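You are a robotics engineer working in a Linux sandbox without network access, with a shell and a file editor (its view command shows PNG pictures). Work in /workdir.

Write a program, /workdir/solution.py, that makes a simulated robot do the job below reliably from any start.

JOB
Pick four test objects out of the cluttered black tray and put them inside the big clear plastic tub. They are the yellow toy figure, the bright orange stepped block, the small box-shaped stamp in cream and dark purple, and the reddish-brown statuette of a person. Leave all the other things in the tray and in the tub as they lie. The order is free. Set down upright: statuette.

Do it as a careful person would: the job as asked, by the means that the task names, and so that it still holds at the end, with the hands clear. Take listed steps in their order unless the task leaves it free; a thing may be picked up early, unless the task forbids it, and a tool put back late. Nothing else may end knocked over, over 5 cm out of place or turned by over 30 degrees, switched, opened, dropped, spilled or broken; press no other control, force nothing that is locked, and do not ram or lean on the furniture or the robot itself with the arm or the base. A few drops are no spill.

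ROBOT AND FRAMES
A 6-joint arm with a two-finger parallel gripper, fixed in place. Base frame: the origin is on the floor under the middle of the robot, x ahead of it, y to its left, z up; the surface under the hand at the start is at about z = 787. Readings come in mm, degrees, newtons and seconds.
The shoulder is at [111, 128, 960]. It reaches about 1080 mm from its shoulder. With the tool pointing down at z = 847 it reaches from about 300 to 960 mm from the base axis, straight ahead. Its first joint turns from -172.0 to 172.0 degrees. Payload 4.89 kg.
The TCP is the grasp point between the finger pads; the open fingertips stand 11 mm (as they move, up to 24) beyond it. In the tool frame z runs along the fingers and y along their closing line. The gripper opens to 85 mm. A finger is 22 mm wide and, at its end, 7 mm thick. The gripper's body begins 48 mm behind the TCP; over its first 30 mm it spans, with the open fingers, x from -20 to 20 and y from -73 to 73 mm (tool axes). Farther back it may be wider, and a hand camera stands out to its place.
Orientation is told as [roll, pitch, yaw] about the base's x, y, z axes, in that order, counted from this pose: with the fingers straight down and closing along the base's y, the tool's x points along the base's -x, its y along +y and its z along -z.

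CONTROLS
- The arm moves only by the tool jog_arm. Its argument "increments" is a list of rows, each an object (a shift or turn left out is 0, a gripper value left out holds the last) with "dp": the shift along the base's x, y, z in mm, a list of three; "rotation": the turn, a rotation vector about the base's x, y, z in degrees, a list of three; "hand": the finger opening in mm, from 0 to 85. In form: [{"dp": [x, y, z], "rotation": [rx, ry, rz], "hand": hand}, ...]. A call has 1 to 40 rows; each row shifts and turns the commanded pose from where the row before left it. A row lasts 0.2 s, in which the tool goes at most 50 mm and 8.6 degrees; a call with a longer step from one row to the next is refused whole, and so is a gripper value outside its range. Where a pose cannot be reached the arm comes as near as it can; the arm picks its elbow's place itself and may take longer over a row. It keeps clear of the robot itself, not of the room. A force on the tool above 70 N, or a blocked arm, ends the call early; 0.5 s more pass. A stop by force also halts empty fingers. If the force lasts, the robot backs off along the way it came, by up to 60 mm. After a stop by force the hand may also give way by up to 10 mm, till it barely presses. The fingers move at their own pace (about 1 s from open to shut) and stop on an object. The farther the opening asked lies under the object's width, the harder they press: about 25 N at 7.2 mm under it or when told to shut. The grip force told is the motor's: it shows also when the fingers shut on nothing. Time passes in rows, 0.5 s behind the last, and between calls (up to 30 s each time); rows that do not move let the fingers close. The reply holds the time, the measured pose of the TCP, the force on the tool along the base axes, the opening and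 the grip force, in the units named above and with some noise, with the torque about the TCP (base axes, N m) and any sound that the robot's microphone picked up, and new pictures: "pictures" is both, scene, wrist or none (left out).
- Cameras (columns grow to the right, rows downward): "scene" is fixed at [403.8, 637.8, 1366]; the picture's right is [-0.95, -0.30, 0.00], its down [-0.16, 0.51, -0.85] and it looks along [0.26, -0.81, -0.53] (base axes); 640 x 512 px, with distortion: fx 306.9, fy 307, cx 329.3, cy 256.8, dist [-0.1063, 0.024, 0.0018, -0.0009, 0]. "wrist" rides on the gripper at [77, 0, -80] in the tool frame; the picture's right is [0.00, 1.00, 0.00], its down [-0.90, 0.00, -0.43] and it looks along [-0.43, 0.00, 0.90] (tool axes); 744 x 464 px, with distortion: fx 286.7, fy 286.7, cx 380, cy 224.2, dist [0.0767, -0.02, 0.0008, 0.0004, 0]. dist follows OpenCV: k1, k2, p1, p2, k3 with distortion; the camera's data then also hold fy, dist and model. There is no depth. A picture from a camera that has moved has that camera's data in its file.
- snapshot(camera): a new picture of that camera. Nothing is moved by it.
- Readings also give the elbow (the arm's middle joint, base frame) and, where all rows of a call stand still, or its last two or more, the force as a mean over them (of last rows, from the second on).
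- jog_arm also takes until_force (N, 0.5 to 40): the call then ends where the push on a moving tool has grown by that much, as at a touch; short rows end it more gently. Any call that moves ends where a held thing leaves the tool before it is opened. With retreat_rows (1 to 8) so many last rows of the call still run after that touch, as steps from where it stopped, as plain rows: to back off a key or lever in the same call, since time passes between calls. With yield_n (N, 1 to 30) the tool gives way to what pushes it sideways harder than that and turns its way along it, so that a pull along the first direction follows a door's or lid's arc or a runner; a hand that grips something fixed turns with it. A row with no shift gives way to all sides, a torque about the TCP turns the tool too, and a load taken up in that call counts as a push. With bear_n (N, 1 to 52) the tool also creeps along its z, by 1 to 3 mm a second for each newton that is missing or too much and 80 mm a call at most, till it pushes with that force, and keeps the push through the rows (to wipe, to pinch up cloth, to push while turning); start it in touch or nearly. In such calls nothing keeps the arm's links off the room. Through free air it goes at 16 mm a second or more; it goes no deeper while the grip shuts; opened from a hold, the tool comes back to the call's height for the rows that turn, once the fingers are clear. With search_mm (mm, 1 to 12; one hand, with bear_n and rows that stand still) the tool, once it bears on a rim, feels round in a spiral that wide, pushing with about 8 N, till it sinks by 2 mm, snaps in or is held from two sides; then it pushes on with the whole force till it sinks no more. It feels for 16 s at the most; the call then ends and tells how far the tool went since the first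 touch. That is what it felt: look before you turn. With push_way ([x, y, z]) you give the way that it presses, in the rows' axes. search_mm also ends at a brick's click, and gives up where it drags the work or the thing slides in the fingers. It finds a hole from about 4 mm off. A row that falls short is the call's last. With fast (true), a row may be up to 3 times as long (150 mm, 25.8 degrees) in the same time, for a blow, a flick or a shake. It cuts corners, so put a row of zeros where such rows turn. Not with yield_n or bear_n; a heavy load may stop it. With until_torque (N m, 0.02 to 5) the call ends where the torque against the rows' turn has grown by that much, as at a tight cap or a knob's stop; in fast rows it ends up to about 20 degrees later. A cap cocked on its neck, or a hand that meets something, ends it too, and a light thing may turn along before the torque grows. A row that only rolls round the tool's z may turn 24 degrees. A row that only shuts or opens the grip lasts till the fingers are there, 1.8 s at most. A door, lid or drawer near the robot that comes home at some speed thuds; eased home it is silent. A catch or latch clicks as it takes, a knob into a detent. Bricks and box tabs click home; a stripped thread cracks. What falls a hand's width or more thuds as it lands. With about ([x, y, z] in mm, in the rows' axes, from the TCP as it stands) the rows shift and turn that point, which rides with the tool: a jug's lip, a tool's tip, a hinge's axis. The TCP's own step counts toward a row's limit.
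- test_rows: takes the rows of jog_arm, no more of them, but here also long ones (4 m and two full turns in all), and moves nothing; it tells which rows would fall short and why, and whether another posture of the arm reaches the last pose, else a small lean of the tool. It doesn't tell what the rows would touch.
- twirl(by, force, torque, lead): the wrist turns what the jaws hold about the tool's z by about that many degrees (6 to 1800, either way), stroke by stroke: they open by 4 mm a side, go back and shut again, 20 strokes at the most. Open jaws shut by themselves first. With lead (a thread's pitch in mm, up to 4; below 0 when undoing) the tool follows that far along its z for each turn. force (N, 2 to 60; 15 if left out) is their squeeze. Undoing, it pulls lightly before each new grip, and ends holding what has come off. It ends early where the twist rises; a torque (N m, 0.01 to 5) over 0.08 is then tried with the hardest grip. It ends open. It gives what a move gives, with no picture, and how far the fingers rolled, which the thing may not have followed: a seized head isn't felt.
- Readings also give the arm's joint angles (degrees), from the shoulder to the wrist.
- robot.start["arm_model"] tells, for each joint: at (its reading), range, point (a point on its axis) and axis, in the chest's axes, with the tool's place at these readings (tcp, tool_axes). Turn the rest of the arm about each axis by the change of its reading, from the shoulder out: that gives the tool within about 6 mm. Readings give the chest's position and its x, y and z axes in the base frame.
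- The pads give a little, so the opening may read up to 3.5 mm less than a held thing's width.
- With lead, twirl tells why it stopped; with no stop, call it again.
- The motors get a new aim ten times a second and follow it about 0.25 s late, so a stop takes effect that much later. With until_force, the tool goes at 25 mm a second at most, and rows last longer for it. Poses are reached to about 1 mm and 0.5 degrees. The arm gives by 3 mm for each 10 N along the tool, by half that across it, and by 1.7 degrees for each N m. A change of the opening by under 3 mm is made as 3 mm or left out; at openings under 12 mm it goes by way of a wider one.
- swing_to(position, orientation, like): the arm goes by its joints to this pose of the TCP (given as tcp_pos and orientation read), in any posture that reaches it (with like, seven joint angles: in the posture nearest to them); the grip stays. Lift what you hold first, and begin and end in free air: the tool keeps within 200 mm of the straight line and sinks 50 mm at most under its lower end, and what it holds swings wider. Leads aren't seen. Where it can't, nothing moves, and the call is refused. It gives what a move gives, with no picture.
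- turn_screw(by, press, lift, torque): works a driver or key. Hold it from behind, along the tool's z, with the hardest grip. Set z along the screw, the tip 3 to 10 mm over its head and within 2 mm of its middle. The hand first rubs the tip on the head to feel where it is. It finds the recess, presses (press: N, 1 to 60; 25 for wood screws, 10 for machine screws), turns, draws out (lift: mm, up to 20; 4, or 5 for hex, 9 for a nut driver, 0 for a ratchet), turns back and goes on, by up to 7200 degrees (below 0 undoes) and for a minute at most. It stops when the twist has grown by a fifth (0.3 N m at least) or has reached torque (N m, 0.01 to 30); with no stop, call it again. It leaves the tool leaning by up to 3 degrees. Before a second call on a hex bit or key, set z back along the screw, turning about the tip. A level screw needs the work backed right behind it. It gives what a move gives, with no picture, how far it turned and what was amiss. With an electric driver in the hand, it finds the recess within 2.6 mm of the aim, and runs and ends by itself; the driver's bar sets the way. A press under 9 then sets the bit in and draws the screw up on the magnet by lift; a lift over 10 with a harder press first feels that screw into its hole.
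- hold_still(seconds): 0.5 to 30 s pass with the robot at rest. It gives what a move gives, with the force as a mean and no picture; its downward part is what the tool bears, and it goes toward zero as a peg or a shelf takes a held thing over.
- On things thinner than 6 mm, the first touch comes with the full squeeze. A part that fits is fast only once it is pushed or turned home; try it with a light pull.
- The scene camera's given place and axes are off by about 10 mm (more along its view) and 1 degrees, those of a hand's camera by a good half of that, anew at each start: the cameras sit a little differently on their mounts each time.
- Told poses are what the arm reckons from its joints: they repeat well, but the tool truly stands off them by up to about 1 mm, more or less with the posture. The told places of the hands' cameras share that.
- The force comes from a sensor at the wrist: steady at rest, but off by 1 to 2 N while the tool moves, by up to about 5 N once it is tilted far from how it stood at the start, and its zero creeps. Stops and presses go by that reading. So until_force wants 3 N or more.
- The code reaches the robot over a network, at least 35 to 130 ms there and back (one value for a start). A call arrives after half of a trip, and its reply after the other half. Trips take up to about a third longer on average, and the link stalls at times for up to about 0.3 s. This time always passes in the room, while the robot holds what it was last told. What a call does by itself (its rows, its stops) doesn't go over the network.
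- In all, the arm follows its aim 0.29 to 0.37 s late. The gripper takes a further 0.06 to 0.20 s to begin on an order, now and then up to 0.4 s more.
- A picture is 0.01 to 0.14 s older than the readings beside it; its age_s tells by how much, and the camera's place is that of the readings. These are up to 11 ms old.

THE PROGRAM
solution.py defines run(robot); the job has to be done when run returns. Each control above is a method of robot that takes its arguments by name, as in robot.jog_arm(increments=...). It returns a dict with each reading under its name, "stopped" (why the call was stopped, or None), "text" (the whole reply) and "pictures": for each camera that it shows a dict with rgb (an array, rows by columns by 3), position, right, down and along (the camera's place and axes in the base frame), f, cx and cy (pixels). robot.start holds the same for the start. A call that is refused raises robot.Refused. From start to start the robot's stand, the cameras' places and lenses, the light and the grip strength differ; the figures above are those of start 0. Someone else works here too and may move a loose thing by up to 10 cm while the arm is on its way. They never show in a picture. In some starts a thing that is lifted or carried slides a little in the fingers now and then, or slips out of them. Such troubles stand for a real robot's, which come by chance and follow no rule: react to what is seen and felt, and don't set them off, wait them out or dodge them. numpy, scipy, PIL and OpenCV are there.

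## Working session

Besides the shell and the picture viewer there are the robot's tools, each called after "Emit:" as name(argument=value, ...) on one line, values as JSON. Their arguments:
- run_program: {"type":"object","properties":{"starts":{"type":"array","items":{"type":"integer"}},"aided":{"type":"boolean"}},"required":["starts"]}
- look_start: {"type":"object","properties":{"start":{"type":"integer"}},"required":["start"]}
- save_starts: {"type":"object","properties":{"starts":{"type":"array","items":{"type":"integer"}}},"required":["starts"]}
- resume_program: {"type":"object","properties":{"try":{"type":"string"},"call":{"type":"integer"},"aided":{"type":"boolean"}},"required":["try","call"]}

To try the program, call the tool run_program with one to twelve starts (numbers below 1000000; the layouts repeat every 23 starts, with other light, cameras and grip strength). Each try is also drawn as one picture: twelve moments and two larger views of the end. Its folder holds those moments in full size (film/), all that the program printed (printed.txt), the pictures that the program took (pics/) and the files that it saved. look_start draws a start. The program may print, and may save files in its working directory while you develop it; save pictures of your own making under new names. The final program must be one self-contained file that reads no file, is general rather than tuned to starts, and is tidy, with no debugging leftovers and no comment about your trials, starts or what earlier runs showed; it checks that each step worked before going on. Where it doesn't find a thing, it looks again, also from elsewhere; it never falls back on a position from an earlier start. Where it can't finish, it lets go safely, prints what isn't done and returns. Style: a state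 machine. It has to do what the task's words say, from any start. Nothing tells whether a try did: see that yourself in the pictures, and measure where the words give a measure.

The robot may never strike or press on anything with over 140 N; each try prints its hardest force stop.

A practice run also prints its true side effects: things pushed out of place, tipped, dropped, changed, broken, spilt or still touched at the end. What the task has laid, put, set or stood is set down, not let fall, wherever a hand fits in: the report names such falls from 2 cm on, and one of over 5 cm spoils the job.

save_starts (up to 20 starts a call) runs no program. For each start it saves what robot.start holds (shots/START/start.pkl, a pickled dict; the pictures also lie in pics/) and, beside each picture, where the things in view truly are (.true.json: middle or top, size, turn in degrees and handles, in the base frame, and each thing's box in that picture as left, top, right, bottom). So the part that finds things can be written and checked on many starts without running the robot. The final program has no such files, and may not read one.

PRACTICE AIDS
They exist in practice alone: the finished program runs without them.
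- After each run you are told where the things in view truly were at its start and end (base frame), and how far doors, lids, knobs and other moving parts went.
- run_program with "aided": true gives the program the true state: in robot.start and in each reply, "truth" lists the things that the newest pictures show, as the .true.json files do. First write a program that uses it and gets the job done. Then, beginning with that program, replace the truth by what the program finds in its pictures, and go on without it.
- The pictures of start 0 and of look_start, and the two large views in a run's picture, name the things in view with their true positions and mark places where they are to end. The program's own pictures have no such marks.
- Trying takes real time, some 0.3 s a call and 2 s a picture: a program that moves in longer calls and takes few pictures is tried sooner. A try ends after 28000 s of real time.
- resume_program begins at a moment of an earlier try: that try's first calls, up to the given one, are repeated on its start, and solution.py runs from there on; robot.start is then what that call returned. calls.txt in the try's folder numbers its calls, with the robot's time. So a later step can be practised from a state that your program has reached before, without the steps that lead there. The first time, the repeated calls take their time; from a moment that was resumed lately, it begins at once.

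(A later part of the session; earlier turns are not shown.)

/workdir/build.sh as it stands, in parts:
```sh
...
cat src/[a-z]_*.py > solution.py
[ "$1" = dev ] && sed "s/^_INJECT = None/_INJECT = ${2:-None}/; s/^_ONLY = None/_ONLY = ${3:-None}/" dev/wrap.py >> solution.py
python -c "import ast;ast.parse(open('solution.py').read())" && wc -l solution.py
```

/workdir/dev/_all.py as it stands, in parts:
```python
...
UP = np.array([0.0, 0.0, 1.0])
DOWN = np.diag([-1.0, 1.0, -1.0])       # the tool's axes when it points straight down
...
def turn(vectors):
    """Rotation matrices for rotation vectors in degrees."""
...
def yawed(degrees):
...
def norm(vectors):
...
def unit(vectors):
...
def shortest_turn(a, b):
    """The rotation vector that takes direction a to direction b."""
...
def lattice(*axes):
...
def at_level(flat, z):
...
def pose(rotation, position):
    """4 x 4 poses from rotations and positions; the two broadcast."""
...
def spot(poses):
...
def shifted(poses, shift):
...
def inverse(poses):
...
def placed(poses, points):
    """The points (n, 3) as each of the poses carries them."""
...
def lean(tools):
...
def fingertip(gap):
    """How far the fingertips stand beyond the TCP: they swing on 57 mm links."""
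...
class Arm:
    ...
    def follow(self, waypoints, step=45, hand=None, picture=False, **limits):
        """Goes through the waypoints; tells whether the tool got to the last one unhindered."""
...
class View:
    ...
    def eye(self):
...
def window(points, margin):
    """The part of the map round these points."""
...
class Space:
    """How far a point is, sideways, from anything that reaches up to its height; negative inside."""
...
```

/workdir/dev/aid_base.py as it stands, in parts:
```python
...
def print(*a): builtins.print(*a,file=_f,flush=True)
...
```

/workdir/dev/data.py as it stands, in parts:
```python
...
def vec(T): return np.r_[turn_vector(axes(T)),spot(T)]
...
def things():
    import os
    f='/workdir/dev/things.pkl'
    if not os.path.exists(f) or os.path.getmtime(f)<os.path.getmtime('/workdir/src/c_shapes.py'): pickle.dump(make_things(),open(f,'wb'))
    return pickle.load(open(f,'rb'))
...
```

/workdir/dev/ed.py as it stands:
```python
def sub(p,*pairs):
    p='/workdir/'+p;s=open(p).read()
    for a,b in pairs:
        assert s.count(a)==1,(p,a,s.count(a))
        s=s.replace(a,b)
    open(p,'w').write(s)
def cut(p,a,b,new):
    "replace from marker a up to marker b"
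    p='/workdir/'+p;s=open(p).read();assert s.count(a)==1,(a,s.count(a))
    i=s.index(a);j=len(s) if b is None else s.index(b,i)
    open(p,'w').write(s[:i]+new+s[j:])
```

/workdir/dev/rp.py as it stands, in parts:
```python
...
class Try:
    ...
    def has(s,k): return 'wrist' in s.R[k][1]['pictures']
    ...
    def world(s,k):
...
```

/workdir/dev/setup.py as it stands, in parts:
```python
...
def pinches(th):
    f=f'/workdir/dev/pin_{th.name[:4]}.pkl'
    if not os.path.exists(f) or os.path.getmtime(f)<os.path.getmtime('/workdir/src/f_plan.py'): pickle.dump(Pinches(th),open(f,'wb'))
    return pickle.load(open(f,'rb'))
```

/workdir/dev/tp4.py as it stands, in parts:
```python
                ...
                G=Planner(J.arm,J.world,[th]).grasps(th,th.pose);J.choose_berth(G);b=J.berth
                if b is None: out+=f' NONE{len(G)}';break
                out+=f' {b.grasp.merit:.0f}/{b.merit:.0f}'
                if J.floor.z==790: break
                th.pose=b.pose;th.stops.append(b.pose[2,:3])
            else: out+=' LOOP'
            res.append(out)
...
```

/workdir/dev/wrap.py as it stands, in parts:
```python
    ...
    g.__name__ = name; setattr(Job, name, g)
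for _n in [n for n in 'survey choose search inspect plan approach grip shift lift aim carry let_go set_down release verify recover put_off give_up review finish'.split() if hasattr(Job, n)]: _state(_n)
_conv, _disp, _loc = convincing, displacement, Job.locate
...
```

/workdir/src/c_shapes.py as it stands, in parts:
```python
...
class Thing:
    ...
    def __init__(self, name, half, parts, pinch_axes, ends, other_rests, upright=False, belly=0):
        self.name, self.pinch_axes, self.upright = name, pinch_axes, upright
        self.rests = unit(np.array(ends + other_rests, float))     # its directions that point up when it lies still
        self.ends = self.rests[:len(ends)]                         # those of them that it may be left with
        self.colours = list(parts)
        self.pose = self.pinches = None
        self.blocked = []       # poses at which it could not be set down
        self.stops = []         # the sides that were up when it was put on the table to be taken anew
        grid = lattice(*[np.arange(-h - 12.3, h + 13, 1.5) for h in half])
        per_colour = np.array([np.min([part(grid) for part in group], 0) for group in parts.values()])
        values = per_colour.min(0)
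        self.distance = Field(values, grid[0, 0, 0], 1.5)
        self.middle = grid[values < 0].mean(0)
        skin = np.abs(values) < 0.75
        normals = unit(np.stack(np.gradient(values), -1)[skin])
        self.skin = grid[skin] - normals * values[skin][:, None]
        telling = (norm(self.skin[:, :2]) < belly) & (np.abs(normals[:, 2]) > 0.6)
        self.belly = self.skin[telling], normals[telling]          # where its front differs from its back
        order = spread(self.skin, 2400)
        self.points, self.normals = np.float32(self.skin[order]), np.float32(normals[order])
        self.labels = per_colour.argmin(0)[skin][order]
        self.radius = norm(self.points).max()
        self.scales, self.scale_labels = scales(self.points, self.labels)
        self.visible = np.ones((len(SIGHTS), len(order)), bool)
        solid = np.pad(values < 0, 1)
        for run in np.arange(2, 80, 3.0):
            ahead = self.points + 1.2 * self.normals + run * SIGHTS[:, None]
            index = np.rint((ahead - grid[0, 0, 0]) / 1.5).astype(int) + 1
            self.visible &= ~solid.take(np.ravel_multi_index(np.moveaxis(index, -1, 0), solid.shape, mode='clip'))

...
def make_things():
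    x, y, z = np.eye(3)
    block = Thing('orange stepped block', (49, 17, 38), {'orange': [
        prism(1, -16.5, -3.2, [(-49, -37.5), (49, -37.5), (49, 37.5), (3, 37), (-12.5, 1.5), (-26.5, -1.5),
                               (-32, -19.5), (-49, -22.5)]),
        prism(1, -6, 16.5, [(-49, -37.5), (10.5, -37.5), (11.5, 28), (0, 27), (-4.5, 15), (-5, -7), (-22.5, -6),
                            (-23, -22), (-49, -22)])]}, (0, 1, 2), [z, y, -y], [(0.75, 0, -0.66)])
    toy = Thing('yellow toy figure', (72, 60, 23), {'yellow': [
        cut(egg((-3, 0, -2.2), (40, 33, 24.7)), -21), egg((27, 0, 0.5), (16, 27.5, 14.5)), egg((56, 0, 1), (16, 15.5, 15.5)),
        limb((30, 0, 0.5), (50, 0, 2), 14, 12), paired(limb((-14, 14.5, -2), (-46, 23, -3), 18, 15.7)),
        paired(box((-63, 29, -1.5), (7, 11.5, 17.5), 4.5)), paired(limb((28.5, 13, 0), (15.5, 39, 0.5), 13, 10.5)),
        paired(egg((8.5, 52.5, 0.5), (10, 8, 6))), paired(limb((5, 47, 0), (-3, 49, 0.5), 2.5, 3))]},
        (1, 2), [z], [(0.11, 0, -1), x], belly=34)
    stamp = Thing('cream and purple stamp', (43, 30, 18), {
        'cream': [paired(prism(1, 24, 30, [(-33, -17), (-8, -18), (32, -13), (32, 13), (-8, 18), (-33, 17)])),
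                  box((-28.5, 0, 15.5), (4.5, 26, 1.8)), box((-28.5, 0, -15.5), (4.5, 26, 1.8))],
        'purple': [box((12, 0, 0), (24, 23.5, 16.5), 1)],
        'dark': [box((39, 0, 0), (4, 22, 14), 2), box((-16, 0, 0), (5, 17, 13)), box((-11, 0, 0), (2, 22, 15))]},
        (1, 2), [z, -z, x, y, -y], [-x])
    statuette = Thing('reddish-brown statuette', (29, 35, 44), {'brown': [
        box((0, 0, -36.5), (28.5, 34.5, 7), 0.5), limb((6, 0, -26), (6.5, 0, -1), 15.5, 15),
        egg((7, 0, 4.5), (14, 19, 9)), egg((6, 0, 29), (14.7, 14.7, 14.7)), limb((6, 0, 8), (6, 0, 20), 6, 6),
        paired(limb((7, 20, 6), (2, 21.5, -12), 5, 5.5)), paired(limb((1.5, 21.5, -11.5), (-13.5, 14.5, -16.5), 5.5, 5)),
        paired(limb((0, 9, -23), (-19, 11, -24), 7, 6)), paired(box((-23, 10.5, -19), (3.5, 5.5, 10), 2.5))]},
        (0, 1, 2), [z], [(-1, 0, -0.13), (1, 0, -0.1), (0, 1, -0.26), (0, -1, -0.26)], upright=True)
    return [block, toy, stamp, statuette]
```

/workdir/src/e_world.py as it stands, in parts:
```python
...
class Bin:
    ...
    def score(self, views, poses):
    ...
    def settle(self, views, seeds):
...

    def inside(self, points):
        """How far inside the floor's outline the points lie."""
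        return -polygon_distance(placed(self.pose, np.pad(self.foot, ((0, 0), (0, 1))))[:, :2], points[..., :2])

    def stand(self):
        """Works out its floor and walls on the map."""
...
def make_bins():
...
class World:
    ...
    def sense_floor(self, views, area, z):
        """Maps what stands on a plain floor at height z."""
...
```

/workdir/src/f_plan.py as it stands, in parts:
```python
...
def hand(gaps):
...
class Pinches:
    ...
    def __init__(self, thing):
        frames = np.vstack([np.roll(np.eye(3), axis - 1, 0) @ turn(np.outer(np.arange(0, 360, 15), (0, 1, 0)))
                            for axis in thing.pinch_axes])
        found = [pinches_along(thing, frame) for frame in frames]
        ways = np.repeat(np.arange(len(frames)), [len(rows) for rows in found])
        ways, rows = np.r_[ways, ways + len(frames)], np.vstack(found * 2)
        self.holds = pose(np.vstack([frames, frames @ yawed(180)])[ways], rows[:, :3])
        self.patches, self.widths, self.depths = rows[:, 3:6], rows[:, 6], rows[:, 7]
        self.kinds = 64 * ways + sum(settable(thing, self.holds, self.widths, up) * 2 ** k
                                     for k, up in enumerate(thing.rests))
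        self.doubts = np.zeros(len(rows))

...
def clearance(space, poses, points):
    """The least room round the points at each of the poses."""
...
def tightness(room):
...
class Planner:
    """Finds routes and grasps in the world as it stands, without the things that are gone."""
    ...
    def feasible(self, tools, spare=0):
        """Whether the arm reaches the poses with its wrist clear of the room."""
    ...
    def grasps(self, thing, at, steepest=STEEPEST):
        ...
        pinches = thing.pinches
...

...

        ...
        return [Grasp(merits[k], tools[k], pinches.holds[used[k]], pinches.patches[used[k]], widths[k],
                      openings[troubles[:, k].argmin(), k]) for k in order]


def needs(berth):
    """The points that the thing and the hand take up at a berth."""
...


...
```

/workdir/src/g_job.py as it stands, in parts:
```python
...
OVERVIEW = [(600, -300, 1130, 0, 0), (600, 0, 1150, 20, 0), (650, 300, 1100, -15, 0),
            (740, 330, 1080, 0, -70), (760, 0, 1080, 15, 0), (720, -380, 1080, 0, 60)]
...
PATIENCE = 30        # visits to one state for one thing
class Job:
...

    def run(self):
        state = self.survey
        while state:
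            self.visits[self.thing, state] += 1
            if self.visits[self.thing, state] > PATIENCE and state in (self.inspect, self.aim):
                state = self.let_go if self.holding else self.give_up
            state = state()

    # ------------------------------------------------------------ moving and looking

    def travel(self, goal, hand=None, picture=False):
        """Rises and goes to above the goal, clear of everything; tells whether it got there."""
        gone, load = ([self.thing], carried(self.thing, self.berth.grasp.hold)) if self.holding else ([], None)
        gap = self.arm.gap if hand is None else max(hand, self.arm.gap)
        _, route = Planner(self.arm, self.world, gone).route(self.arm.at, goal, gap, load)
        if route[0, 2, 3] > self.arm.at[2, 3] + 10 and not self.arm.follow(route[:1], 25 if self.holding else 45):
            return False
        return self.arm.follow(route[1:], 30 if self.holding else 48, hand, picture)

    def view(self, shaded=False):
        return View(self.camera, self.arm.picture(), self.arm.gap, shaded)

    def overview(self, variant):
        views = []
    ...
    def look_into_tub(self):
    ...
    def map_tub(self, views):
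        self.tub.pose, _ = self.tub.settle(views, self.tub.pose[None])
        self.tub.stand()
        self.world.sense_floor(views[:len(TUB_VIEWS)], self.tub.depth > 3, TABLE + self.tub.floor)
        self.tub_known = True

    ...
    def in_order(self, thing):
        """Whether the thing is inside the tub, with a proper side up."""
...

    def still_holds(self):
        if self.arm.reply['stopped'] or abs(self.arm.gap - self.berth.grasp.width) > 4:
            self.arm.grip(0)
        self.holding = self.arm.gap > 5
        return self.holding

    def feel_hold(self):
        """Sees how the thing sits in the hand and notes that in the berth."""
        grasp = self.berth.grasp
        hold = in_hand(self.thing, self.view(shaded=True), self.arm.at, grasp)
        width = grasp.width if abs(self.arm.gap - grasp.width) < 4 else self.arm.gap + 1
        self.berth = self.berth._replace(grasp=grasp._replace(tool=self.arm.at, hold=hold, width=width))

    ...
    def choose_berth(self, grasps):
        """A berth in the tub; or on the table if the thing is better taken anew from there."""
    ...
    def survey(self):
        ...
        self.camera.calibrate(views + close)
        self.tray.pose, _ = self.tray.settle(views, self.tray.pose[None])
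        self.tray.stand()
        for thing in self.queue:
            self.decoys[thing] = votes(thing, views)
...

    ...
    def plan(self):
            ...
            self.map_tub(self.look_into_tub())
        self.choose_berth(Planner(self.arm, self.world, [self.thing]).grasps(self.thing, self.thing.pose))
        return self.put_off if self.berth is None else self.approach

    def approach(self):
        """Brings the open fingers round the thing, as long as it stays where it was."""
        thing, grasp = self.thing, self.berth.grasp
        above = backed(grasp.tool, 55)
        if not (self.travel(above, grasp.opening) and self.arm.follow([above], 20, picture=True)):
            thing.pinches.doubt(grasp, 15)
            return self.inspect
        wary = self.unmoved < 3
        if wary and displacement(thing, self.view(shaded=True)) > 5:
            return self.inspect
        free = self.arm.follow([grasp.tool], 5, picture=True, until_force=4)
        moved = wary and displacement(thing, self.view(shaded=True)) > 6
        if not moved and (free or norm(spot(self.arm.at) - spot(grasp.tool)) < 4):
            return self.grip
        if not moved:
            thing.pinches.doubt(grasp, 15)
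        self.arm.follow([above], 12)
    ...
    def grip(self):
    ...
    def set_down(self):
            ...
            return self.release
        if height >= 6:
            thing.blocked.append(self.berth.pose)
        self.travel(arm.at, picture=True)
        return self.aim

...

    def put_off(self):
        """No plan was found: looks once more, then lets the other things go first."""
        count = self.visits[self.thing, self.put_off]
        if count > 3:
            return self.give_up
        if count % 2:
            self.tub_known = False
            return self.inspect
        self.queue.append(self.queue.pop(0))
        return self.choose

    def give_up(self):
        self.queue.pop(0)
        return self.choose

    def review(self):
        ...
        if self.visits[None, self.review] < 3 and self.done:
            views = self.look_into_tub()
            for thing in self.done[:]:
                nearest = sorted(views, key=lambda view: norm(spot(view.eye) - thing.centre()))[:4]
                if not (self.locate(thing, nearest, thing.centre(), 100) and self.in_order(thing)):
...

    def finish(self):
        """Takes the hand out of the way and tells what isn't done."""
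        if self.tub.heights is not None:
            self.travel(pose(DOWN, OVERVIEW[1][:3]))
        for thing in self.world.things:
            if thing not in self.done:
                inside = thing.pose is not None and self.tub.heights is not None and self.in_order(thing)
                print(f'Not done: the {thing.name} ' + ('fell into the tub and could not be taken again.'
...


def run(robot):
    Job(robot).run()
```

Emit:
run_program(starts=[27,28,29,30,31,32,33], aided=true)

```text
start 27: the program ran to its end; ended at 569 s after 139 calls; force stops 0; side effects: none; picture: runs/015_start27/film.png
truly, at the start (base frame, mm): toy figure middle [718.0, 85.0, 824.0], turned -93.0 degrees; printed step block middle [697.0, 5.0, 840.0], turned -94.0 degrees; self-inking stamp middle [691.0, -46.0, 821.0], turned 89.0 degrees; printed statuette middle [883.0, 244.0, 846.0], turned -90.0 degrees
truly, at the end (base frame, mm): toy figure middle [676.0, -477.0, 811.0], turned 125.0 degrees; printed step block middle [668.0, -239.0, 828.0], turned 103.0 degrees; self-inking stamp middle [657.0, -375.0, 820.0], turned -32.0 degrees; printed statuette middle [793.0, -484.0, 834.0], turned 64.0 degrees; round tape measure middle [768.0, 41.0, 815.0], turned -90.0 degrees; wall hook pack middle [821.0, -2.0, 821.0], turned -119.0 degrees; pipe connector middle [817.0, -70.0, 828.0], turned -90.0 degrees; dish brush middle [831.0, 152.0, 841.0], turned -71.0 degrees; magnet pack middle [804.0, 154.0, 809.0], turned -70.0 degrees; picking tray middle [850.0, 90.0, 831.0], turned -90.0 degrees
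truly, parts that move: stamp grip slides from 0 (shut) to 11 (open) mm: -0 at the start, -0 to -0 on the way, -0 at the end
surv insp set_ veri insp reco insp set_ veri insp reco insp set_ veri insp set_ veri revi fini

start 28: the program ran to its end; ended at 464 s after 112 calls; force stops 0; side effects: none; picture: runs/015_start28/film.png
truly, at the start (base frame, mm): toy figure middle [718.0, 136.0, 824.0], turned -93.0 degrees; printed step block middle [697.0, 55.0, 840.0], turned -94.0 degrees; self-inking stamp middle [691.0, 4.0, 821.0], turned 89.0 degrees; printed statuette middle [883.0, 294.0, 846.0], turned -90.0 degrees; stamp grip middle [706.0, 4.0, 820.0], slid to -0.0 (shut 0.0, open 11.0); round tape measure middle [768.0, 91.0, 815.0], turned -90.0 degrees
truly, at the end (base frame, mm): toy figure middle [853.0, -440.0, 811.0], turned -130.0 degrees; printed step block middle [666.0, -357.0, 830.0], turned 75.0 degrees; self-inking stamp middle [687.0, -426.0, 808.0], turned -1.0 degrees; printed statuette middle [656.0, -186.0, 834.0], turned -172.0 degrees; round tape measure middle [768.0, 91.0, 815.0], turned -90.0 degrees; pipe connector middle [817.0, -20.0, 828.0], turned -90.0 degrees; wall hook pack middle [820.0, 49.0, 821.0], turned -119.0 degrees; picking tray middle [850.0, 141.0, 831.0], turned -90.0 degrees; dish brush middle [831.0, 202.0, 841.0], turned -71.0 degrees; magnet pack middle [803.0, 204.0, 809.0], turned -70.0 degrees
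truly, parts that move: stamp grip slides from 0 (shut) to 11 (open) mm: -0 at the start, -0 to -0 on the way, -0 at the end
surv insp set_ veri insp set_ veri insp set_ veri insp set_ veri revi fini

start 29: the program ran to its end; ended at 466 s after 111 calls; force stops 0; side effects: none; picture: runs/015_start29/film.png
truly, at the start (base frame, mm): toy figure middle [768.0, 135.0, 824.0], turned -93.0 degrees; printed step block middle [747.0, 55.0, 840.0], turned -94.0 degrees; self-inking stamp middle [741.0, 4.0, 821.0], turned 89.0 degrees; printed statuette middle [933.0, 294.0, 846.0], turned -90.0 degrees
truly, at the end (base frame, mm): toy figure middle [730.0, -430.0, 812.0], turned 124.0 degrees; printed step block middle [840.0, -432.0, 828.0], turned -20.0 degrees; self-inking stamp middle [710.0, -329.0, 808.0], turned -74.0 degrees; printed statuette middle [903.0, -432.0, 834.0], turned -108.0 degrees; round tape measure middle [818.0, 91.0, 815.0], turned -90.0 degrees; pipe connector middle [867.0, -20.0, 828.0], turned -90.0 degrees; wall hook pack middle [870.0, 49.0, 821.0], turned -119.0 degrees
truly, parts that move: stamp grip slides from 0 (shut) to 11 (open) mm: -0 at the start, -0 to -0 on the way, -0 at the end
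surv insp set_ veri insp set_ veri insp set_ veri insp set_ veri revi fini

start 30: the program ran to its end; ended at 501 s after 118 calls; force stops 0; side effects: none; picture: runs/015_start30/film.png
truly, at the start (base frame, mm): toy figure middle [718.0, 85.0, 824.0], turned -93.0 degrees; printed step block middle [697.0, 5.0, 840.0], turned -94.0 degrees; self-inking stamp middle [691.0, -46.0, 821.0], turned 89.0 degrees; printed statuette middle [883.0, 244.0, 846.0], turned -90.0 degrees; stamp grip middle [706.0, -47.0, 820.0], slid to -0.0 (shut 0.0, open 11.0); round tape measure middle [768.0, 41.0, 815.0], turned -90.0 degrees; dish brush middle [831.0, 152.0, 841.0], turned -71.0 degrees; magnet pack middle [803.0, 154.0, 809.0], turned -70.0 degrees
truly, at the end (base frame, mm): toy figure middle [672.0, -481.0, 811.0], turned 126.0 degrees; printed step block middle [668.0, -367.0, 828.0], turned -123.0 degrees; self-inking stamp middle [872.0, -487.0, 808.0], turned -147.0 degrees; printed statuette middle [662.0, -232.0, 834.0], turned -179.0 degrees; round tape measure middle [768.0, 41.0, 815.0], turned -90.0 degrees; wall hook pack middle [820.0, -1.0, 821.0], turned -119.0 degrees; pipe connector middle [817.0, -70.0, 828.0], turned -90.0 degrees; dish brush middle [831.0, 152.0, 841.0], turned -71.0 degrees; magnet pack middle [803.0, 154.0, 809.0], turned -70.0 degrees; picking tray middle [850.0, 91.0, 831.0], turned -90.0 degrees
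truly, parts that move: stamp grip slides from 0 (shut) to 11 (open) mm: -0 at the start, -0 to -0 on the way, -0 at the end
surv insp set_ veri insp set_ veri insp insp set_ veri insp set_ veri revi fini

start 31: the program ran to its end; ended at 465 s after 112 calls; force stops 0; side effects: none; picture: runs/015_start31/film.png
truly, at the start (base frame, mm): toy figure middle [718.0, 135.0, 824.0], turned -93.0 degrees; printed step block middle [697.0, 55.0, 840.0], turned -94.0 degrees; self-inking stamp middle [691.0, 4.0, 821.0], turned 89.0 degrees; printed statuette middle [883.0, 294.0, 846.0], turned -90.0 degrees; stamp grip middle [706.0, 3.0, 820.0], slid to -0.0 (shut 0.0, open 11.0); round tape measure middle [768.0, 91.0, 815.0], turned -90.0 degrees
truly, at the end (base frame, mm): toy figure middle [940.0, -434.0, 811.0], turned -111.0 degrees; printed step block middle [660.0, -360.0, 828.0], turned 72.0 degrees; self-inking stamp middle [755.0, -436.0, 808.0], turned -1.0 degrees; printed statuette middle [682.0, -433.0, 834.0], turned -99.0 degrees; round tape measure middle [768.0, 91.0, 815.0], turned -90.0 degrees; pipe connector middle [817.0, -20.0, 828.0], turned -90.0 degrees; wall hook pack middle [820.0, 49.0, 821.0], turned -119.0 degrees; picking tray middle [850.0, 141.0, 831.0], turned -90.0 degrees; dish brush middle [831.0, 202.0, 841.0], turned -71.0 degrees; magnet pack middle [803.0, 204.0, 809.0], turned -70.0 degrees
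truly, parts that move: stamp grip slides from 0 (shut) to 11 (open) mm: -0 at the start, -0 to -0 on the way, -0 at the end
surv insp set_ veri insp set_ veri insp set_ veri insp set_ veri revi fini

start 32: the program ran to its end; ended at 1078 s after 260 calls; force stops 0; side effects: none; picture: runs/015_start32/film.png
truly, at the start (base frame, mm): toy figure middle [768.0, 135.0, 824.0], turned -93.0 degrees; printed step block middle [747.0, 55.0, 840.0], turned -94.0 degrees; self-inking stamp middle [741.0, 4.0, 821.0], turned 89.0 degrees; printed statuette middle [933.0, 294.0, 846.0], turned -90.0 degrees
truly, at the end (base frame, mm): toy figure middle [717.0, -409.0, 814.0], turned 152.0 degrees; printed step block middle [721.0, -188.0, 828.0], turned 106.0 degrees; self-inking stamp middle [811.0, -431.0, 808.0], turned 15.0 degrees; printed statuette middle [701.0, -302.0, 834.0], turned 20.0 degrees; round tape measure middle [818.0, 91.0, 815.0], turned -90.0 degrees; pipe connector middle [867.0, -20.0, 828.0], turned -90.0 degrees; wall hook pack middle [870.0, 49.0, 821.0], turned -119.0 degrees
truly, parts that move: stamp grip slides from 0 (shut) to 11 (open) mm: -0 at the start, -0 to -0 on the way, -0 at the end
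surv insp set_ veri insp set_ veri insp set_ veri insp reco insp set_ insp reco insp set_ insp reco insp insp reco insp set_ insp set_ insp set_ set_ veri revi fini

start 33: the program ran to its end; ended at 450 s after 109 calls; force stops 0; side effects: none; picture: runs/015_start33/film.png
truly, at the start (base frame, mm): toy figure middle [718.0, 85.0, 824.0], turned -93.0 degrees; printed step block middle [697.0, 5.0, 840.0], turned -94.0 degrees; self-inking stamp middle [691.0, -46.0, 821.0], turned 89.0 degrees; printed statuette middle [883.0, 244.0, 846.0], turned -90.0 degrees
truly, at the end (base frame, mm): toy figure middle [679.0, -479.0, 811.0], turned 130.0 degrees; printed step block middle [787.0, -475.0, 828.0], turned -14.0 degrees; self-inking stamp middle [651.0, -374.0, 809.0], turned 90.0 degrees; printed statuette middle [654.0, -237.0, 834.0], turned -175.0 degrees; round tape measure middle [768.0, 41.0, 815.0], turned -90.0 degrees; wall hook pack middle [820.0, -1.0, 821.0], turned -119.0 degrees; pipe connector middle [817.0, -70.0, 828.0], turned -90.0 degrees; dish brush middle [831.0, 152.0, 841.0], turned -71.0 degrees; magnet pack middle [803.0, 154.0, 809.0], turned -70.0 degrees; picking tray middle [850.0, 91.0, 831.0], turned -90.0 degrees
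truly, parts that move: stamp grip slides from 0 (shut) to 11 (open) mm: -0 at the start, -0 to -0 on the way, -0 at the end
surv insp set_ veri insp set_ veri insp set_ veri insp set_ veri revi fini
```

```bash
cd /workdir/dev; ./lg.sh 015_start27 36 100 | grep -v "located True \(tat\|ped\)" | cut -c1-150; echo; ./lg.sh 015_start32 84 260 | grep -v "located True \(oy\|ple\|ped\)" | cut -c1-150
```

```text
inspect igure 36 [675 -297 967 0 0 80] gap 84.7
 located True oy figure [715 85 824 0 0 -3] true ([718 85 824] -93 0)
 located True ple stamp [690 -47 821 0 0 0] true ([691 -46 821] 89 92)
plan igure 40 [696 58 966 1 0 -160] gap 84.7
 grasp 6 [688 87 821 0 0 -3] hold [-28 0 -3 0 180 0] w 75 o 85 berth 0 [697 -461 808 0 0 -143] room [1] [12]
 stop 45 held [688 87 855] [-1 1 14] gap 49.3
aim igure 45 [689 87 856 0 0 -3] gap 49.3
 grasp 6 [690 88 865 0 -2 -3] hold [-12 12 27 -3 -161 20] w 2 o 85 berth -4 [681 -416 838 15 16 -85] room [-1] [19]
 held [710 81 840 14 -19 -0] true ([716 83 824] -92 0)
 stop 48 held [687 87 915] [0 0 0] gap 0.0
aim igure 49 [688 88 915 0 -1 -3] gap 0.0
 grasp 6 [690 88 865 0 -2 -3] hold [-12 12 27 -3 -161 20] w 2 o 85 berth -4 [681 -416 838 15 16 -85] room [-1] [19]
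 held [708 81 890 14 -17 -0] true ([716 83 824] -92 0)
recover igure 49 [688 88 915 0 -1 -3] gap 0.0
inspect igure 50 [687 88 956 0 -1 -3] gap 0.0
 located True oy figure [713 83 824 0 0 -1] true ([716 83 824] -92 0)
 located True ple stamp [690 -46 821 0 0 -0] true ([691 -47 821] 89 92)
plan igure 54 [745 32 966 0 0 100] gap 85.3
 grasp 6 [690 84 821 0 0 -2] hold [-24 0 -2 0 180 0] w 74 o 85 berth -1 [694 -464 808 0 0 -145] room [1] [11]
aim igure 60 [690 84 931 0 0 -1] gap 74.5
 grasp 6 [690 84 931 0 0 -1] hold [-23 0 -2 0 -179 0] w 74 o 85 berth -1 [694 -464 809 0 0 -145] room [1] [11]
 held [713 83 933 0 0 -1] true ([717 83 933] -92 0)
aim igure 61 [694 -464 962 0 0 -145] gap 73.7
 grasp 6 [694 -464 962 0 0 -145] hold [-23 0 -2 0 -179 0] w 74 o 85 berth -1 [694 -464 809 0 0 -145] room [1] [11]
 held [674 -477 964 0 0 -145] true ([674 -478 962] 125 0)
set_down igure 61 [694 -464 962 0 0 -145] gap 73.7
 stop 64 force [694 -465 813] [0 0 0] gap 72.5
verify igure 68 [694 -465 858 0 0 -145] gap 83.5
 located True oy figure [676 -476 811 0 0 -145] true ([676 -477 811] 125 1)
inspect stamp 73 [694 -536 967 0 0 80] gap 83.5
 located True ple stamp [690 -46 821 0 0 -0] true ([691 -47 821] 89 92)
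plan stamp 77 [685 -76 966 0 0 -160] gap 83.5
 grasp -5 [698 -46 848 0 0 -180] hold [7 0 26 180 0 0] w 60 o 70 berth -11 [662 -374 835 0 0 -204] room [3] [11]
 stop 83 held [697 -46 964] [0 0 0] gap 20.3
aim stamp 83 [697 -46 964 0 0 -181] gap 20.3
 grasp -5 [698 -46 848 0 0 -181] hold [7 0 26 179 0 0] w 60 o 70 berth -11 [662 -374 835 0 0 -204] room [3] [11]
 held [690 -46 938 0 0 -0] true ([689 7 833] -18 90)
recover stamp 84 [698 -46 965 0 0 -181] gap 0.0
inspect stamp 85 [698 -46 1004 0 0 -181] gap 0.0
 located True ple stamp [688 7 833 90 2 2] true ([689 7 833] -18 90)
plan stamp 89 [743 -96 966 0 0 100] gap 84.7
 grasp 34 [697 8 850 -1 15 -176] hold [9 16 0 89 -11 -11] w 34 o 54 berth 29 [664 -379 837 7 13 -207] room [7] [11]
aim stamp 96 [697 8 953 -1 15 -176] gap 34.8
 grasp 34 [697 8 953 -1 15 -176] hold [9 15 0 89 -11 -11] w 34 o 54 berth 29 [665 -380 835 7 13 -207] room [7] [10]
 held [687 7 938 89 3 2] true ([689 7 937] 111 90)
aim stamp 97 [665 -380 995 6 13 -207] gap 34.5
 grasp 34 [665 -380 995 6 13 -207] hold [14 16 0 89 -14 -14] w 34 o 54 berth 28 [667 -380 836 8 16 -206] room [9] [9]
 held [653 -373 978 87 -23 -18] true ([656 -376 978] -29 86)
set_down stamp 97 [665 -380 995 6 13 -207] gap 34.5
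 stop 100 force [666 -380 836] [0 1 1] gap 34.5

plan uette 85 [946 261 966 5 -14 -150] gap 84.9
 grasp 29 [950 296 874 1 -30 2] hold [19 0 27 0 150 0] w 29 o 49 berth 14 [902 -415 861 6 -29 12] room [9] [17]
aim uette 91 [950 296 979 1 -30 2] gap 29.9
 grasp 29 [950 296 979 1 -30 2] hold [19 0 28 0 150 0] w 29 o 49 berth 14 [902 -415 862 7 -29 12] room [9] [17]
 held [931 295 950 0 0 1] true ([933 294 950] -90 0)
 stop 92 held [828 233 992] [0 1 -2] gap 0.0
aim uette 93 [828 233 993 1 -30 3] gap 0.0
 grasp 29 [950 296 979 1 -30 2] hold [19 0 28 0 150 0] w 29 o 49 berth 14 [902 -415 862 7 -29 12] room [9] [17]
 held [809 232 964 0 0 2] true ([765 182 829] 18 105)
recover uette 94 [828 233 993 1 -30 3] gap 0.0
inspect uette 95 [828 233 1032 1 -30 3] gap 0.0
 located True statuette [760 181 828 88 -64 -49] true ([765 182 829] 18 105)
plan uette 100 [866 184 965 0 0 90] gap 84.9
 grasp 34 [777 186 852 0 0 -162] hold [0 18 -22 58 58 -75] w 57 o 77 berth 31 [548 -179 836 0 0 -90] room [55] [13]
aim uette 110 [777 187 957 0 0 -162] gap 56.8
 grasp 34 [777 187 957 0 0 -162] hold [0 18 -21 57 59 -75] w 57 o 77 berth 31 [547 -180 836 0 -1 -89] room [55] [13]
 held [762 181 933 89 -65 -51] true ([764 181 932] 18 105)
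aim uette 111 [547 -180 926 -1 -1 -89] gap 56.8
 grasp 34 [547 -180 926 -1 -1 -89] hold [0 18 -21 57 59 -75] w 57 o 77 berth 31 [547 -180 836 0 -1 -89] room [55] [13]
 held [548 -195 903 104 0 0] true ([548 -195 903] 87 105)
set_down uette 111 [547 -180 926 -1 -1 -89] gap 56.8
 stop 114 force [547 -180 837] [0 0 1] gap 56.8
inspect uette 117 [547 -180 881 0 0 -89] gap 67.2
 located True statuette [546 -194 812 104 0 0] true ([548 -195 813] 91 105)
 located False ped block [721 -188 827 0 0 -163] true ([722 -188 828] 106 0)
plan uette 122 [539 -244 966 0 0 50] gap 85.1
 grasp 3 [547 -184 853 45 0 91] hold [0 35 -21 90 -90 52] w 57 o 77 berth -7 [548 -216 809 -60 0 90] room [55] [11]
 stop 128 held [546 -183 907] [0 1 1] gap 37.3
aim uette 128 [546 -184 907 45 0 90] gap 37.3
 grasp 3 [547 -184 853 45 0 90] hold [0 35 -20 90 -90 52] w 57 o 77 berth -7 [548 -216 810 -60 0 90] room [55] [11]
 held [546 -194 867 104 0 0] true ([562 -150 813] 142 105)
recover uette 129 [546 -184 907 45 0 90] gap 0.0
inspect uette 130 [546 -184 948 45 0 90] gap 0.0
 located True statuette [560 -149 812 96 46 36] true ([562 -150 813] 142 105)
plan uette 134 [572 -241 966 0 0 70] gap 85.1
 grasp 34 [547 -139 836 0 0 -38] hold [0 18 -22 58 58 -75] w 57 o 77 berth 34 [548 -179 836 0 0 -90] room [55] [13]
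aim uette 140 [547 -138 883 0 0 -39] gap 57.3
 grasp 34 [547 -138 883 0 0 -39] hold [0 34 -32 46 48 -80] w 57 o 77 berth 32 [551 -171 854 -14 -3 -80] room [51] [11]
 held [556 -146 837 108 52 30] true ([557 -146 838] 143 119)
aim uette 142 [552 -171 906 -14 -3 -80] gap 57.3
 grasp 34 [552 -171 906 -14 -3 -80] hold [0 34 -32 46 48 -80] w 57 o 77 berth 32 [551 -171 854 -14 -3 -80] room [51] [11]
 held [554 -194 865 104 9 6] true ([557 -195 865] 101 105)
set_down uette 142 [552 -171 906 -14 -3 -80] gap 57.3
 stop 145 force [550 -171 853] [0 0 1] gap 57.3
inspect uette 148 [548 -160 897 -14 -3 -80] gap 68.1
 located True statuette [554 -193 812 104 9 7] true ([556 -194 813] 101 105)
 located False ped block [721 -188 827 0 0 -163] true ([722 -188 828] 106 0)
plan uette 153 [595 -225 967 0 0 100] gap 84.9
 grasp 9 [519 -175 823 19 -27 7] hold [-31 3 -26 -29 110 -110] w 35 o 55 berth -1 [372 -203 846 -26 54 34] room [59] [58]
aim uette 159 [520 -176 885 19 -27 6] gap 33.6
 grasp 9 [520 -176 885 19 -27 6] hold [-62 16 -20 -29 113 -108] w 35 o 55 berth -1 [389 -205 876 -24 57 33] room [59] [59]
 held [584 -181 865 102 7 7] true ([557 -195 876] 100 106)
 stop 160 held [519 -174 908] [0 2 -1] gap 0.0
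aim uette 161 [519 -175 908 19 -27 7] gap 0.0
 grasp 9 [520 -176 885 19 -27 6] hold [-62 16 -20 -29 113 -108] w 35 o 55 berth -1 [389 -205 876 -24 57 33] room [59] [59]
 held [583 -180 888 102 7 7] true ([437 -189 813] 80 105)
recover uette 162 [519 -175 908 19 -27 7] gap 0.0
inspect uette 163 [519 -175 949 19 -27 6] gap 0.0
 located True statuette [435 -189 812 104 -9 -7] true ([437 -189 813] 80 105)
inspect uette 167 [557 -190 971 0 0 -180] gap 84.9
 located True statuette [436 -189 812 104 -8 -6] true ([437 -189 813] 80 105)
plan uette 171 [465 -237 966 0 0 70] gap 84.9
 grasp 5 [439 -212 813 59 -9 -99] hold [6 5 21 100 100 -41] w 30 o 50 berth -2 [439 -204 852 15 42 -200] room [59] [53]
 stop 184 held [440 -210 904] [-1 2 1] gap 0.0
aim uette 184 [440 -211 904 59 -10 -99] gap 0.0
 grasp 5 [440 -211 814 59 -9 -99] hold [7 5 20 100 101 -41] w 30 o 50 berth -2 [439 -205 851 15 42 -200] room [59] [53]
 held [436 -189 903 104 -8 -6] true ([448 -179 813] 44 105)
recover uette 185 [441 -211 904 59 -9 -99] gap 0.0
inspect uette 186 [440 -211 944 59 -9 -99] gap 0.0
 located True statuette [446 -178 812 98 -41 -32] true ([448 -179 813] 44 105)
plan uette 190 [477 -219 971 3 4 100] gap 85.1
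 grasp 34 [459 -167 836 0 0 44] hold [0 18 -22 58 -58 75] w 57 o 77 berth 34 [461 -179 836 0 0 100] room [59] [59]
aim uette 196 [460 -167 884 0 0 44] gap 56.8
 grasp 34 [460 -167 884 0 0 44] hold [2 19 -23 54 -57 75] w 57 o 77 berth 34 [463 -178 837 -3 1 100] room [59] [59]
 held [447 -177 859 99 -43 -29] true ([448 -179 860] 43 105)
aim uette 197 [463 -178 884 -3 1 100] gap 56.8
 grasp 34 [463 -178 884 -3 1 100] hold [1 21 -21 57 -57 74] w 57 o 77 berth 34 [462 -180 839 -1 0 101] room [59] [59]
 held [463 -194 858 102 8 4] true ([465 -197 860] 108 103)
set_down uette 197 [463 -178 884 -3 1 100] gap 56.8
 stop 200 force [462 -180 837] [0 0 1] gap 56.8
inspect uette 203 [462 -180 882 -1 0 102] gap 67.2
 located True statuette [464 -197 812 104 9 7] true ([465 -198 813] 101 105)
plan uette 208 [450 -244 966 0 0 50] gap 85.1
 grasp 3 [474 -218 813 59 11 -79] hold [6 5 21 100 100 -41] w 30 o 50 berth -4 [471 -220 852 -44 8 -100] room [59] [41]
aim uette 215 [475 -218 911 58 11 -79] gap 30.4
 grasp 3 [475 -218 911 58 11 -79] hold [6 5 23 98 97 -42] w 30 o 50 berth -4 [472 -220 854 -48 7 -101] room [59] [39]
 held [463 -196 913 107 11 9] true ([464 -198 913] 102 108)
aim uette 216 [471 -222 912 -47 6 -101] gap 30.4
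 grasp 3 [471 -222 912 -47 6 -101] hold [6 7 21 98 97 -42] w 30 o 50 berth -5 [471 -222 852 -48 8 -102] room [59] [42]
 held [463 -227 890 0 0 -10] true ([465 -227 890] -100 1)
set_down uette 216 [471 -222 912 -47 6 -101] gap 30.4
 stop 219 force [470 -221 852] [-2 -1 0] gap 30.4
inspect uette 222 [475 -188 883 -48 7 -102] gap 40.0
 located True statuette [463 -225 830 0 0 -11] true ([464 -226 831] -102 0)
plan uette 227 [490 -294 965 0 0 70] gap 85.1
 grasp 32 [470 -221 853 15 -3 -102] hold [6 6 22 -119 -119 -15] w 30 o 50 berth 15 [686 -277 856 -1 15 2] room [-4] [13]
aim uette 233 [470 -221 949 15 -3 -102] gap 29.9
 grasp 32 [470 -221 949 15 -3 -102] hold [6 5 21 -120 -117 -18] w 30 o 50 berth 15 [687 -277 855 1 16 0] room [-4] [12]
 held [462 -225 927 0 0 -10] true ([462 -226 927] -102 2)
aim uette 234 [688 -275 1022 1 16 1] gap 29.9
 grasp 32 [688 -275 1022 1 16 1] hold [6 3 22 -119 -116 -19] w 30 o 50 berth 15 [689 -277 856 1 18 1] room [-4] [10]
 held [693 -281 1000 -1 -1 91] true ([694 -283 1000] 0 2)
set_down uette 234 [688 -275 1022 1 16 1] gap 29.9
 stop 236 force [689 -276 876] [0 0 1] gap 29.9
aim uette 240 [689 -276 1024 1 18 1] gap 29.9
 grasp 32 [689 -276 1024 1 18 1] hold [6 5 24 -118 -116 -21] w 30 o 50 berth 11 [692 -297 858 -6 19 21] room [-1] [5]
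 held [696 -282 998 -2 -1 91] true ([696 -284 1001] 0 2)
aim uette 241 [692 -297 1025 -6 19 21] gap 29.9
 grasp 32 [692 -297 1025 -6 19 21] hold [6 6 27 -116 -115 -23] w 30 o 50 berth 11 [691 -297 860 -7 21 21] room [-1] [3]
 held [701 -300 998 -1 -2 111] true ([700 -302 1002] 20 2)
set_down uette 241 [692 -297 1025 -6 19 21] gap 29.9
 stop 244 force [692 -296 857] [1 0 2] gap 29.9
verify uette 247 [707 -292 899 -7 21 21] gap 40.5
 located True statuette [700 -300 833 0 0 107] true ([701 -302 834] 20 0)
review uette 252 [712 -362 966 0 0 80] gap 85.1
 located True statuette [699 -300 833 0 0 109] true ([701 -302 834] 20 0)
finish 259 [850 -180 1004 1 5 -10] gap 85.1
```

```bash
cd /workdir/dev && python - <<'E'
from rp import *
T=Try('015_start27')
for k in range(44,49): r=T.R[k][1];print(k,r['clock'],r['finger_gap'],r['tcp_pos'],r['contact_force'],r['stopped'])
E
python - <<'E'
from ed import *
sub('src/c_shapes.py',
("    x, y, z = np.eye(3)\n","    x, y, z = np.eye(3)\n    slants = [y + x, y - x, y + z, y - z]\n"),
("(0, 1, 2), [z, y, -y]","[x, y, z], [z, y, -y]"),
("(1, 2), [z], [(0.11","[y, z, x] + slants + [slant + 1.5 * y for slant in slants], [z], [(0.11"),
("(1, 2), [z, -z, x, y, -y]","[y, z], [z, -z, x, y, -y]"),
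("(0, 1, 2), [z], [(-1,","[x, y, z, x + z, x - z] + slants, [z], [(-1,"),
("self.name, self.pinch_axes, self.upright = name, pinch_axes, upright","self.name, self.pinch_axes, self.upright = name, unit(np.array(pinch_axes)), upright"))
sub('src/f_plan.py',
("""        frames = np.vstack([np.roll(np.eye(3), axis - 1, 0) @ turn(np.outer(np.arange(0, 360, 15), (0, 1, 0)))
                            for axis in thing.pinch_axes])
""","""        y = np.eye(3)[1]
        frames = np.vstack([turn(shortest_turn(y, axis)) @ turn(np.outer(np.arange(0, 360, 15), y))
                            for axis in thing.pinch_axes])
"""),
("self.doubts = np.zeros(len(rows))","self.doubts = 14.0 * (np.abs(self.holds[:, :3, 1]).max(1) < 0.99)"),
("""def needs(berth):""",'''    def drag(self, thing):
        """For a thing that is hemmed in: where the shut fingertips press on it, and the shift that frees it."""
        points, centre = placed(thing.pose, thing.skin), thing.centre()
        top = points[np.argmax(points[:, 2] - 0.4 * norm((points - centre)[:, :2]))]
        space = Space(np.maximum(self.firm, self.loose), window(centre, 330))
        leans = turn(np.multiply.outer([0, 18, 35], yawed(np.arange(0, 360, 45))[:, 0]))
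        rotations = (leans[:, :, None] @ yawed(np.arange(0, 360, 30)) @ DOWN).reshape(-1, 3, 3)
        tips = hand(0) @ rotations.swapaxes(1, 2)
        tools = pose(rotations, at_level(top[:2] - fingertip(0) * rotations[:, :2, 2], 0))
        spot(tools)[:, 2] = top[2] - tips[..., 2].min(1)
        found = []
        for shift in np.multiply.outer([35, 60, 90], yawed(np.arange(0, 360, 24))[:, 0]).reshape(-1, 3):
            steps = np.outer(np.linspace(0, 1, 6), shift)
            room = clearance(space, shifted(thing.pose, steps + 8 * UP), thing.points[:400])
            if room.min() >= min(room[0], 0) - 1 and room[-1] > room[0]:
                path = shifted(tools, np.vstack([steps, 50 * UP])[:, None])
                hand_room = clearance(space, path.reshape(-1, 4, 4), hand(0)).reshape(path.shape[:2]).min(0)
                usable = (hand_room > 2) & self.feasible(path, 4).all(0)
                grasps = self.grasps(thing, shifted(thing.pose, shift)) if usable.any() else []
                if grasps:
                    merits = np.where(usable, -tightness(hand_room) - 0.3 * lean(tools), -np.inf)
                    found.append((grasps[0].merit + merits.max() - norm(shift) / 20, tools[merits.argmax()], shift))
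        return max(found, key=lambda drag: drag[0])[1:] if found else None


def needs(berth):'''),
("""                      openings[troubles[:, k].argmin(), k]) for k in order]


""","""                      openings[troubles[:, k].argmin(), k]) for k in order]

"""))
sub('src/g_job.py',
("""        if self.arm.reply['stopped'] or abs(self.arm.gap - self.berth.grasp.width) > 4:
            self.arm.grip(0)
""","""        gap = self.berth.grasp.width
        for _ in range(4):
            if self.arm.reply['stopped'] or abs(self.arm.gap - gap) > 3:
                gap = self.arm.gap
                self.arm.grip(0)
"""),
("""        self.choose_berth(Planner(self.arm, self.world, [self.thing]).grasps(self.thing, self.thing.pose))
        return self.put_off if self.berth is None else self.approach
""","""        self.choose_berth(Planner(self.arm, self.world, [self.thing]).grasps(self.thing, self.thing.pose))
        if self.berth and (self.berth.grasp.merit > -50 or not self.in_order(self.thing)):
            return self.approach
        return self.put_off if self.in_order(self.thing) else self.drag

    def drag(self):
        \"\"\"Slides a hemmed-in thing to where the fingers fit round it.\"\"\"
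        arm, drag = self.arm, Planner(self.arm, self.world, [self.thing]).drag(self.thing)
        if drag is None or self.visits[self.thing, self.drag] > 5:
            return self.put_off
        tool, shift = drag
        above = shifted(tool, 30 * UP)
        if self.travel(above, 0) and arm.follow([above], 20):
            arm.follow([shifted(tool, -12 * UP)], 3, until_force=4)
            if arm.reply['stopped'] and arm.at[2, 3] < tool[2, 3] + 10:
                arm.follow([shifted(arm.at, shift)], 6, bear_n=6, push_way=[0, 0, -1])
            arm.follow([shifted(arm.at, 30 * UP)], 12)
        return self.inspect
"""))
sub('dev/wrap.py',("grip shift lift","grip drag lift"))
sub('dev/tp4.py',("                if b is None: out+=f' NONE{len(G)}';break\n","""                if b is None:
                    out+=f' NONE{len(G)}';t0=time.time();d=Planner(J.arm,J.world,[th]).drag(th)
                    if d is None: out+=f' {spot(th.pose).round()}';break
                    out+=f' drag{norm(d[1]):.0f} l{lean(d[0]):.0f} {time.time()-t0:.0f}s';th.pose=shifted(th.pose,d[1]);continue
"""))
E
python -c "
from tp4 import *
for t in things(): t0=time.time();print(len(pinches(t).widths),time.time()-t0)"; (timeout 500 python tp4.py 010_start3 20 wall,near,tub 9 > o1.txt 2>&1 &) ; sleep 5; timeout 495 python tp4.py 010_start3 31 tub,tray 9 > o2.txt 2>&1; cat o1.txt o2.txt
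```

```text
44 223.8 76.3 [687.5, 87.3, 821.0] [0.0, 0.4, 0.2] None
45 226.1 49.3 [688.7, 87.0, 855.6] [-1.1, 1.1, 14.8] stopped in row 3: the held thing left the tool; the commanded pose is now the measured one
46 227.4 22.9 [689.2, 88.0, 863.8] [-7.7, 3.5, 35.7] None
47 229.1 1.2 [689.6, 88.1, 864.8] [-4.8, 4.1, 35.3] None
48 239.3 0.0 [687.7, 87.7, 915.2] [-0.5, -0.1, 0.0] stopped in row 3: the held thing left the tool; the commanded pose is now the measured one
36176 1.5641462802886963
18272 2.417463779449463
43090 2.033538579940796
32818 2.694096326828003
2 wall r4 35/32 | r2 35/34 | r0 30/14 | r0 30/14 | r1 NONE0 drag35 l0 22s 26/15 | r3 28/21 | r2 35/34 | r5 29/21 | r3 34/28
2 near r4 34/26 | r2 35/32 | r0 30/16 | r0 32/11 | r1 NONE0 [308.  24. 805.] | r3 34/28 | r2 35/33 | r5 6/-4 | r3 36/26
2 tub r4 3/-8 | r2 27/21 | r0 NONE0 drag35 l18 2s 2/-9 | r0 -9/-19 | r1 24/15 | r3 26/22 | r2 32/26 | r5 16/5 34/31 | r3 NONE0 drag60 l18 7s 34/31
0 wall r3 4/-20 | r1 6/-1 | r1 8/5 | r0 34/33 | r1 6/0 | r1 8/4 | r1 7/4 | r3 12/2 23/20 | r1 29/11
0 near r3 12/2 23/20 | r1 8/2 | r1 8/3 | r0 34/32 | r1 -3/-6 | r1 8/2 | r1 8/3 | r3 33/31 -2/-13 | r1 8/2
3 tub r4 30/26 3/-22 | r3 4/-3 5/-15 | r2 NONE0 [ 964. -464.  815.] | r1 3/-3 6/-9 | r1 25/21 6/-9 | r3 14/7 5/-16 | r3 4/-0 5/-16 | r4 13/8 3/-22 | r3 4/-3 5/-16
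3 tray r4 1/-11 32/23 | r3 34/31 5/-16 | r2 30/26 11/-5 | r1 18/11 6/-10 | r1 30/26 6/-10 | r3 18/16 5/-16 | r3 34/32 5/-16 | r4 29/25 3/-22 | r3 34/31 5/-16
1 tub r1 -43/-54 10/-10 | r1 -7/-9 -5/-14 10/-10 | r0 -61/-69 | r0 -6/-12 | r0 -4/-10 | r1 -38/-49 10/-14 | r1 -25/-28 -5/-14 10/-16 | r1 -5/-15 10/-10 | r1 -19/-22 -5/-14 10/-16
```

```bash
cd /workdir/dev && python - <<'E'
from ed import *
cut('src/g_job.py',"    def still_holds(","    def feel_hold(",'''    def still_holds(self):
        """Lets the fingers come to rest; if the thing is leaving them, the hand rises so as not to press on it."""
        arm, gap = self.arm, self.berth.grasp.width
        for _ in range(4):
            if arm.reply['stopped'] or abs(arm.gap - gap) > 3:
                rise, gap = 20 * (arm.gap < gap - 10), arm.gap
                arm.follow([shifted(arm.at, rise * UP)], 20, hand=0)
        self.holding = arm.gap > 5
        return self.holding

''')
cut('src/g_job.py',"    def run(self):","    # ------------------------------------------------------------ moving",'''    def run(self):
        state, faults = self.survey, 0
        while state:
            self.visits[self.thing, state] += 1
            if self.visits[self.thing, state] > PATIENCE and state in (self.inspect, self.aim):
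                state = self.let_go if self.holding else self.give_up
            try:
                state = state()
            except (self.arm.robot.Refused, ValueError, IndexError) as fault:
                print(f'The step "{state.__name__}" failed: {fault}')
                faults += 1
                state = (None if faults > 5 else self.let_go if self.holding
                         else self.choose if faults < 4 and self.thing else self.finish)
        self.report()

    def report(self):
        for thing in self.world.things:
            if thing not in self.done:
                inside = thing.pose is not None and self.tub.heights is not None and self.in_order(thing)
                print(f'Not done: the {thing.name} ' + ('fell into the tub and could not be taken again.'
                                                        if inside else 'was not set down properly in the tub.'))

''')
cut('src/g_job.py',"    def finish(self):","def run(robot):",'''    def finish(self):
        """Takes the hand out of the way."""
        if self.tub.heights is not None:
            self.travel(pose(DOWN, OVERVIEW[1][:3]))


''')
cut('src/g_job.py',"    def put_off(self):","    def give_up(self):",'''    def put_off(self):
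        """No plan was found: looks once more, then lets the other things go first, then takes any side up."""
        thing, count = self.thing, self.visits[self.thing, self.put_off]
        if count > (1 if self.in_order(thing) else 4):
            return self.give_up
        if count == 2:
            self.queue.append(self.queue.pop(0))
            return self.choose
        if count == 4 and not thing.upright:
            thing.ends = thing.rests
        self.tub_known = False
        return self.inspect

''')
sub('src/g_job.py',
("""        self.tub.pose, _ = self.tub.settle(views, self.tub.pose[None])
        self.tub.stand()
        self.world.sense_floor(""","""        self.tub.track(views)
        self.world.sense_floor("""),
("""        self.tray.pose, _ = self.tray.settle(views, self.tray.pose[None])
        self.tray.stand()
""","""        self.tray.track(views)
"""),
("""            views = self.look_into_tub()
            for thing in self.done[:]:""","""            views = self.look_into_tub()
            self.map_tub(views)
            for thing in self.done[:]:"""),
("""        if height >= 6:
            thing.blocked.append(self.berth.pose)
""","""        if height >= 6:
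            thing.blocked.append(self.berth.pose)
            self.tub_known = False
"""))
sub('src/e_world.py',("    def inside(self, points):",'''    def track(self, views):
        """Finds it anew near where it was."""
        seeds = shifted(self.pose, at_level(lattice(*[np.arange(-105, 106, 5)] * 2).reshape(-1, 2), 0))
        self.pose, _ = self.settle(views, np.vstack([self.pose[None], seeds[np.argsort(-self.score(views, seeds))[:2]]]))
        self.stand()

    def inside(self, points):'''))
E
cat > t.py <<'E'
from rp import *
import time
for n in (27,28,29,30,31,32,33):
    T=Try(f'015_start{n}');N=len(T.R);tub,tray=make_bins();out=[]
    for b,ks,P in ((tub,[k for k in range(7,14) if T.has(k)],T.w['bins'][0]),(tub,[k for k in range(N-8,N) if T.has(k)],T.w['bins'][0]),(tray,[k for k in range(0,7) if T.has(k)],T.w['bins'][1])):
        V=[T.view(k) for k in ks];b.pose=shifted(P,[40,-60,0]);t0=time.time();b.track(V);out.append(np.round(vec(inverse(P)@b.pose)[2:5],1))
    print(n,*out,round(time.time()-t0,1))
E
python t.py
```

```text
27 [0. 0. 0.] [0.  0.2 0. ] [ 0. -0.  0.] 2.8
28 [ 0. -0.  0.] [ 0.   0.2 -0. ] [0. 0. 0.] 3.1
29 [-0.  0.  0.] [0. 0. 0.] [-0.  0.  0.] 2.5
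30 [-0.  0.  0.] [ 0.   0.  -0.1] [-0.  0. -0.] 2.5
31 [-0. -0. -0.] [-0.  -0.1  0. ] [ 0. -0.  0.] 2.2
32 [ 0.  0. -0.] [ 0.  -1.1  0. ] [0. 0. 0.] 2.7
33 [0. 0. 0.] [ 0.  -0.   0.1] [0.  0.1 0.1] 2.2
```

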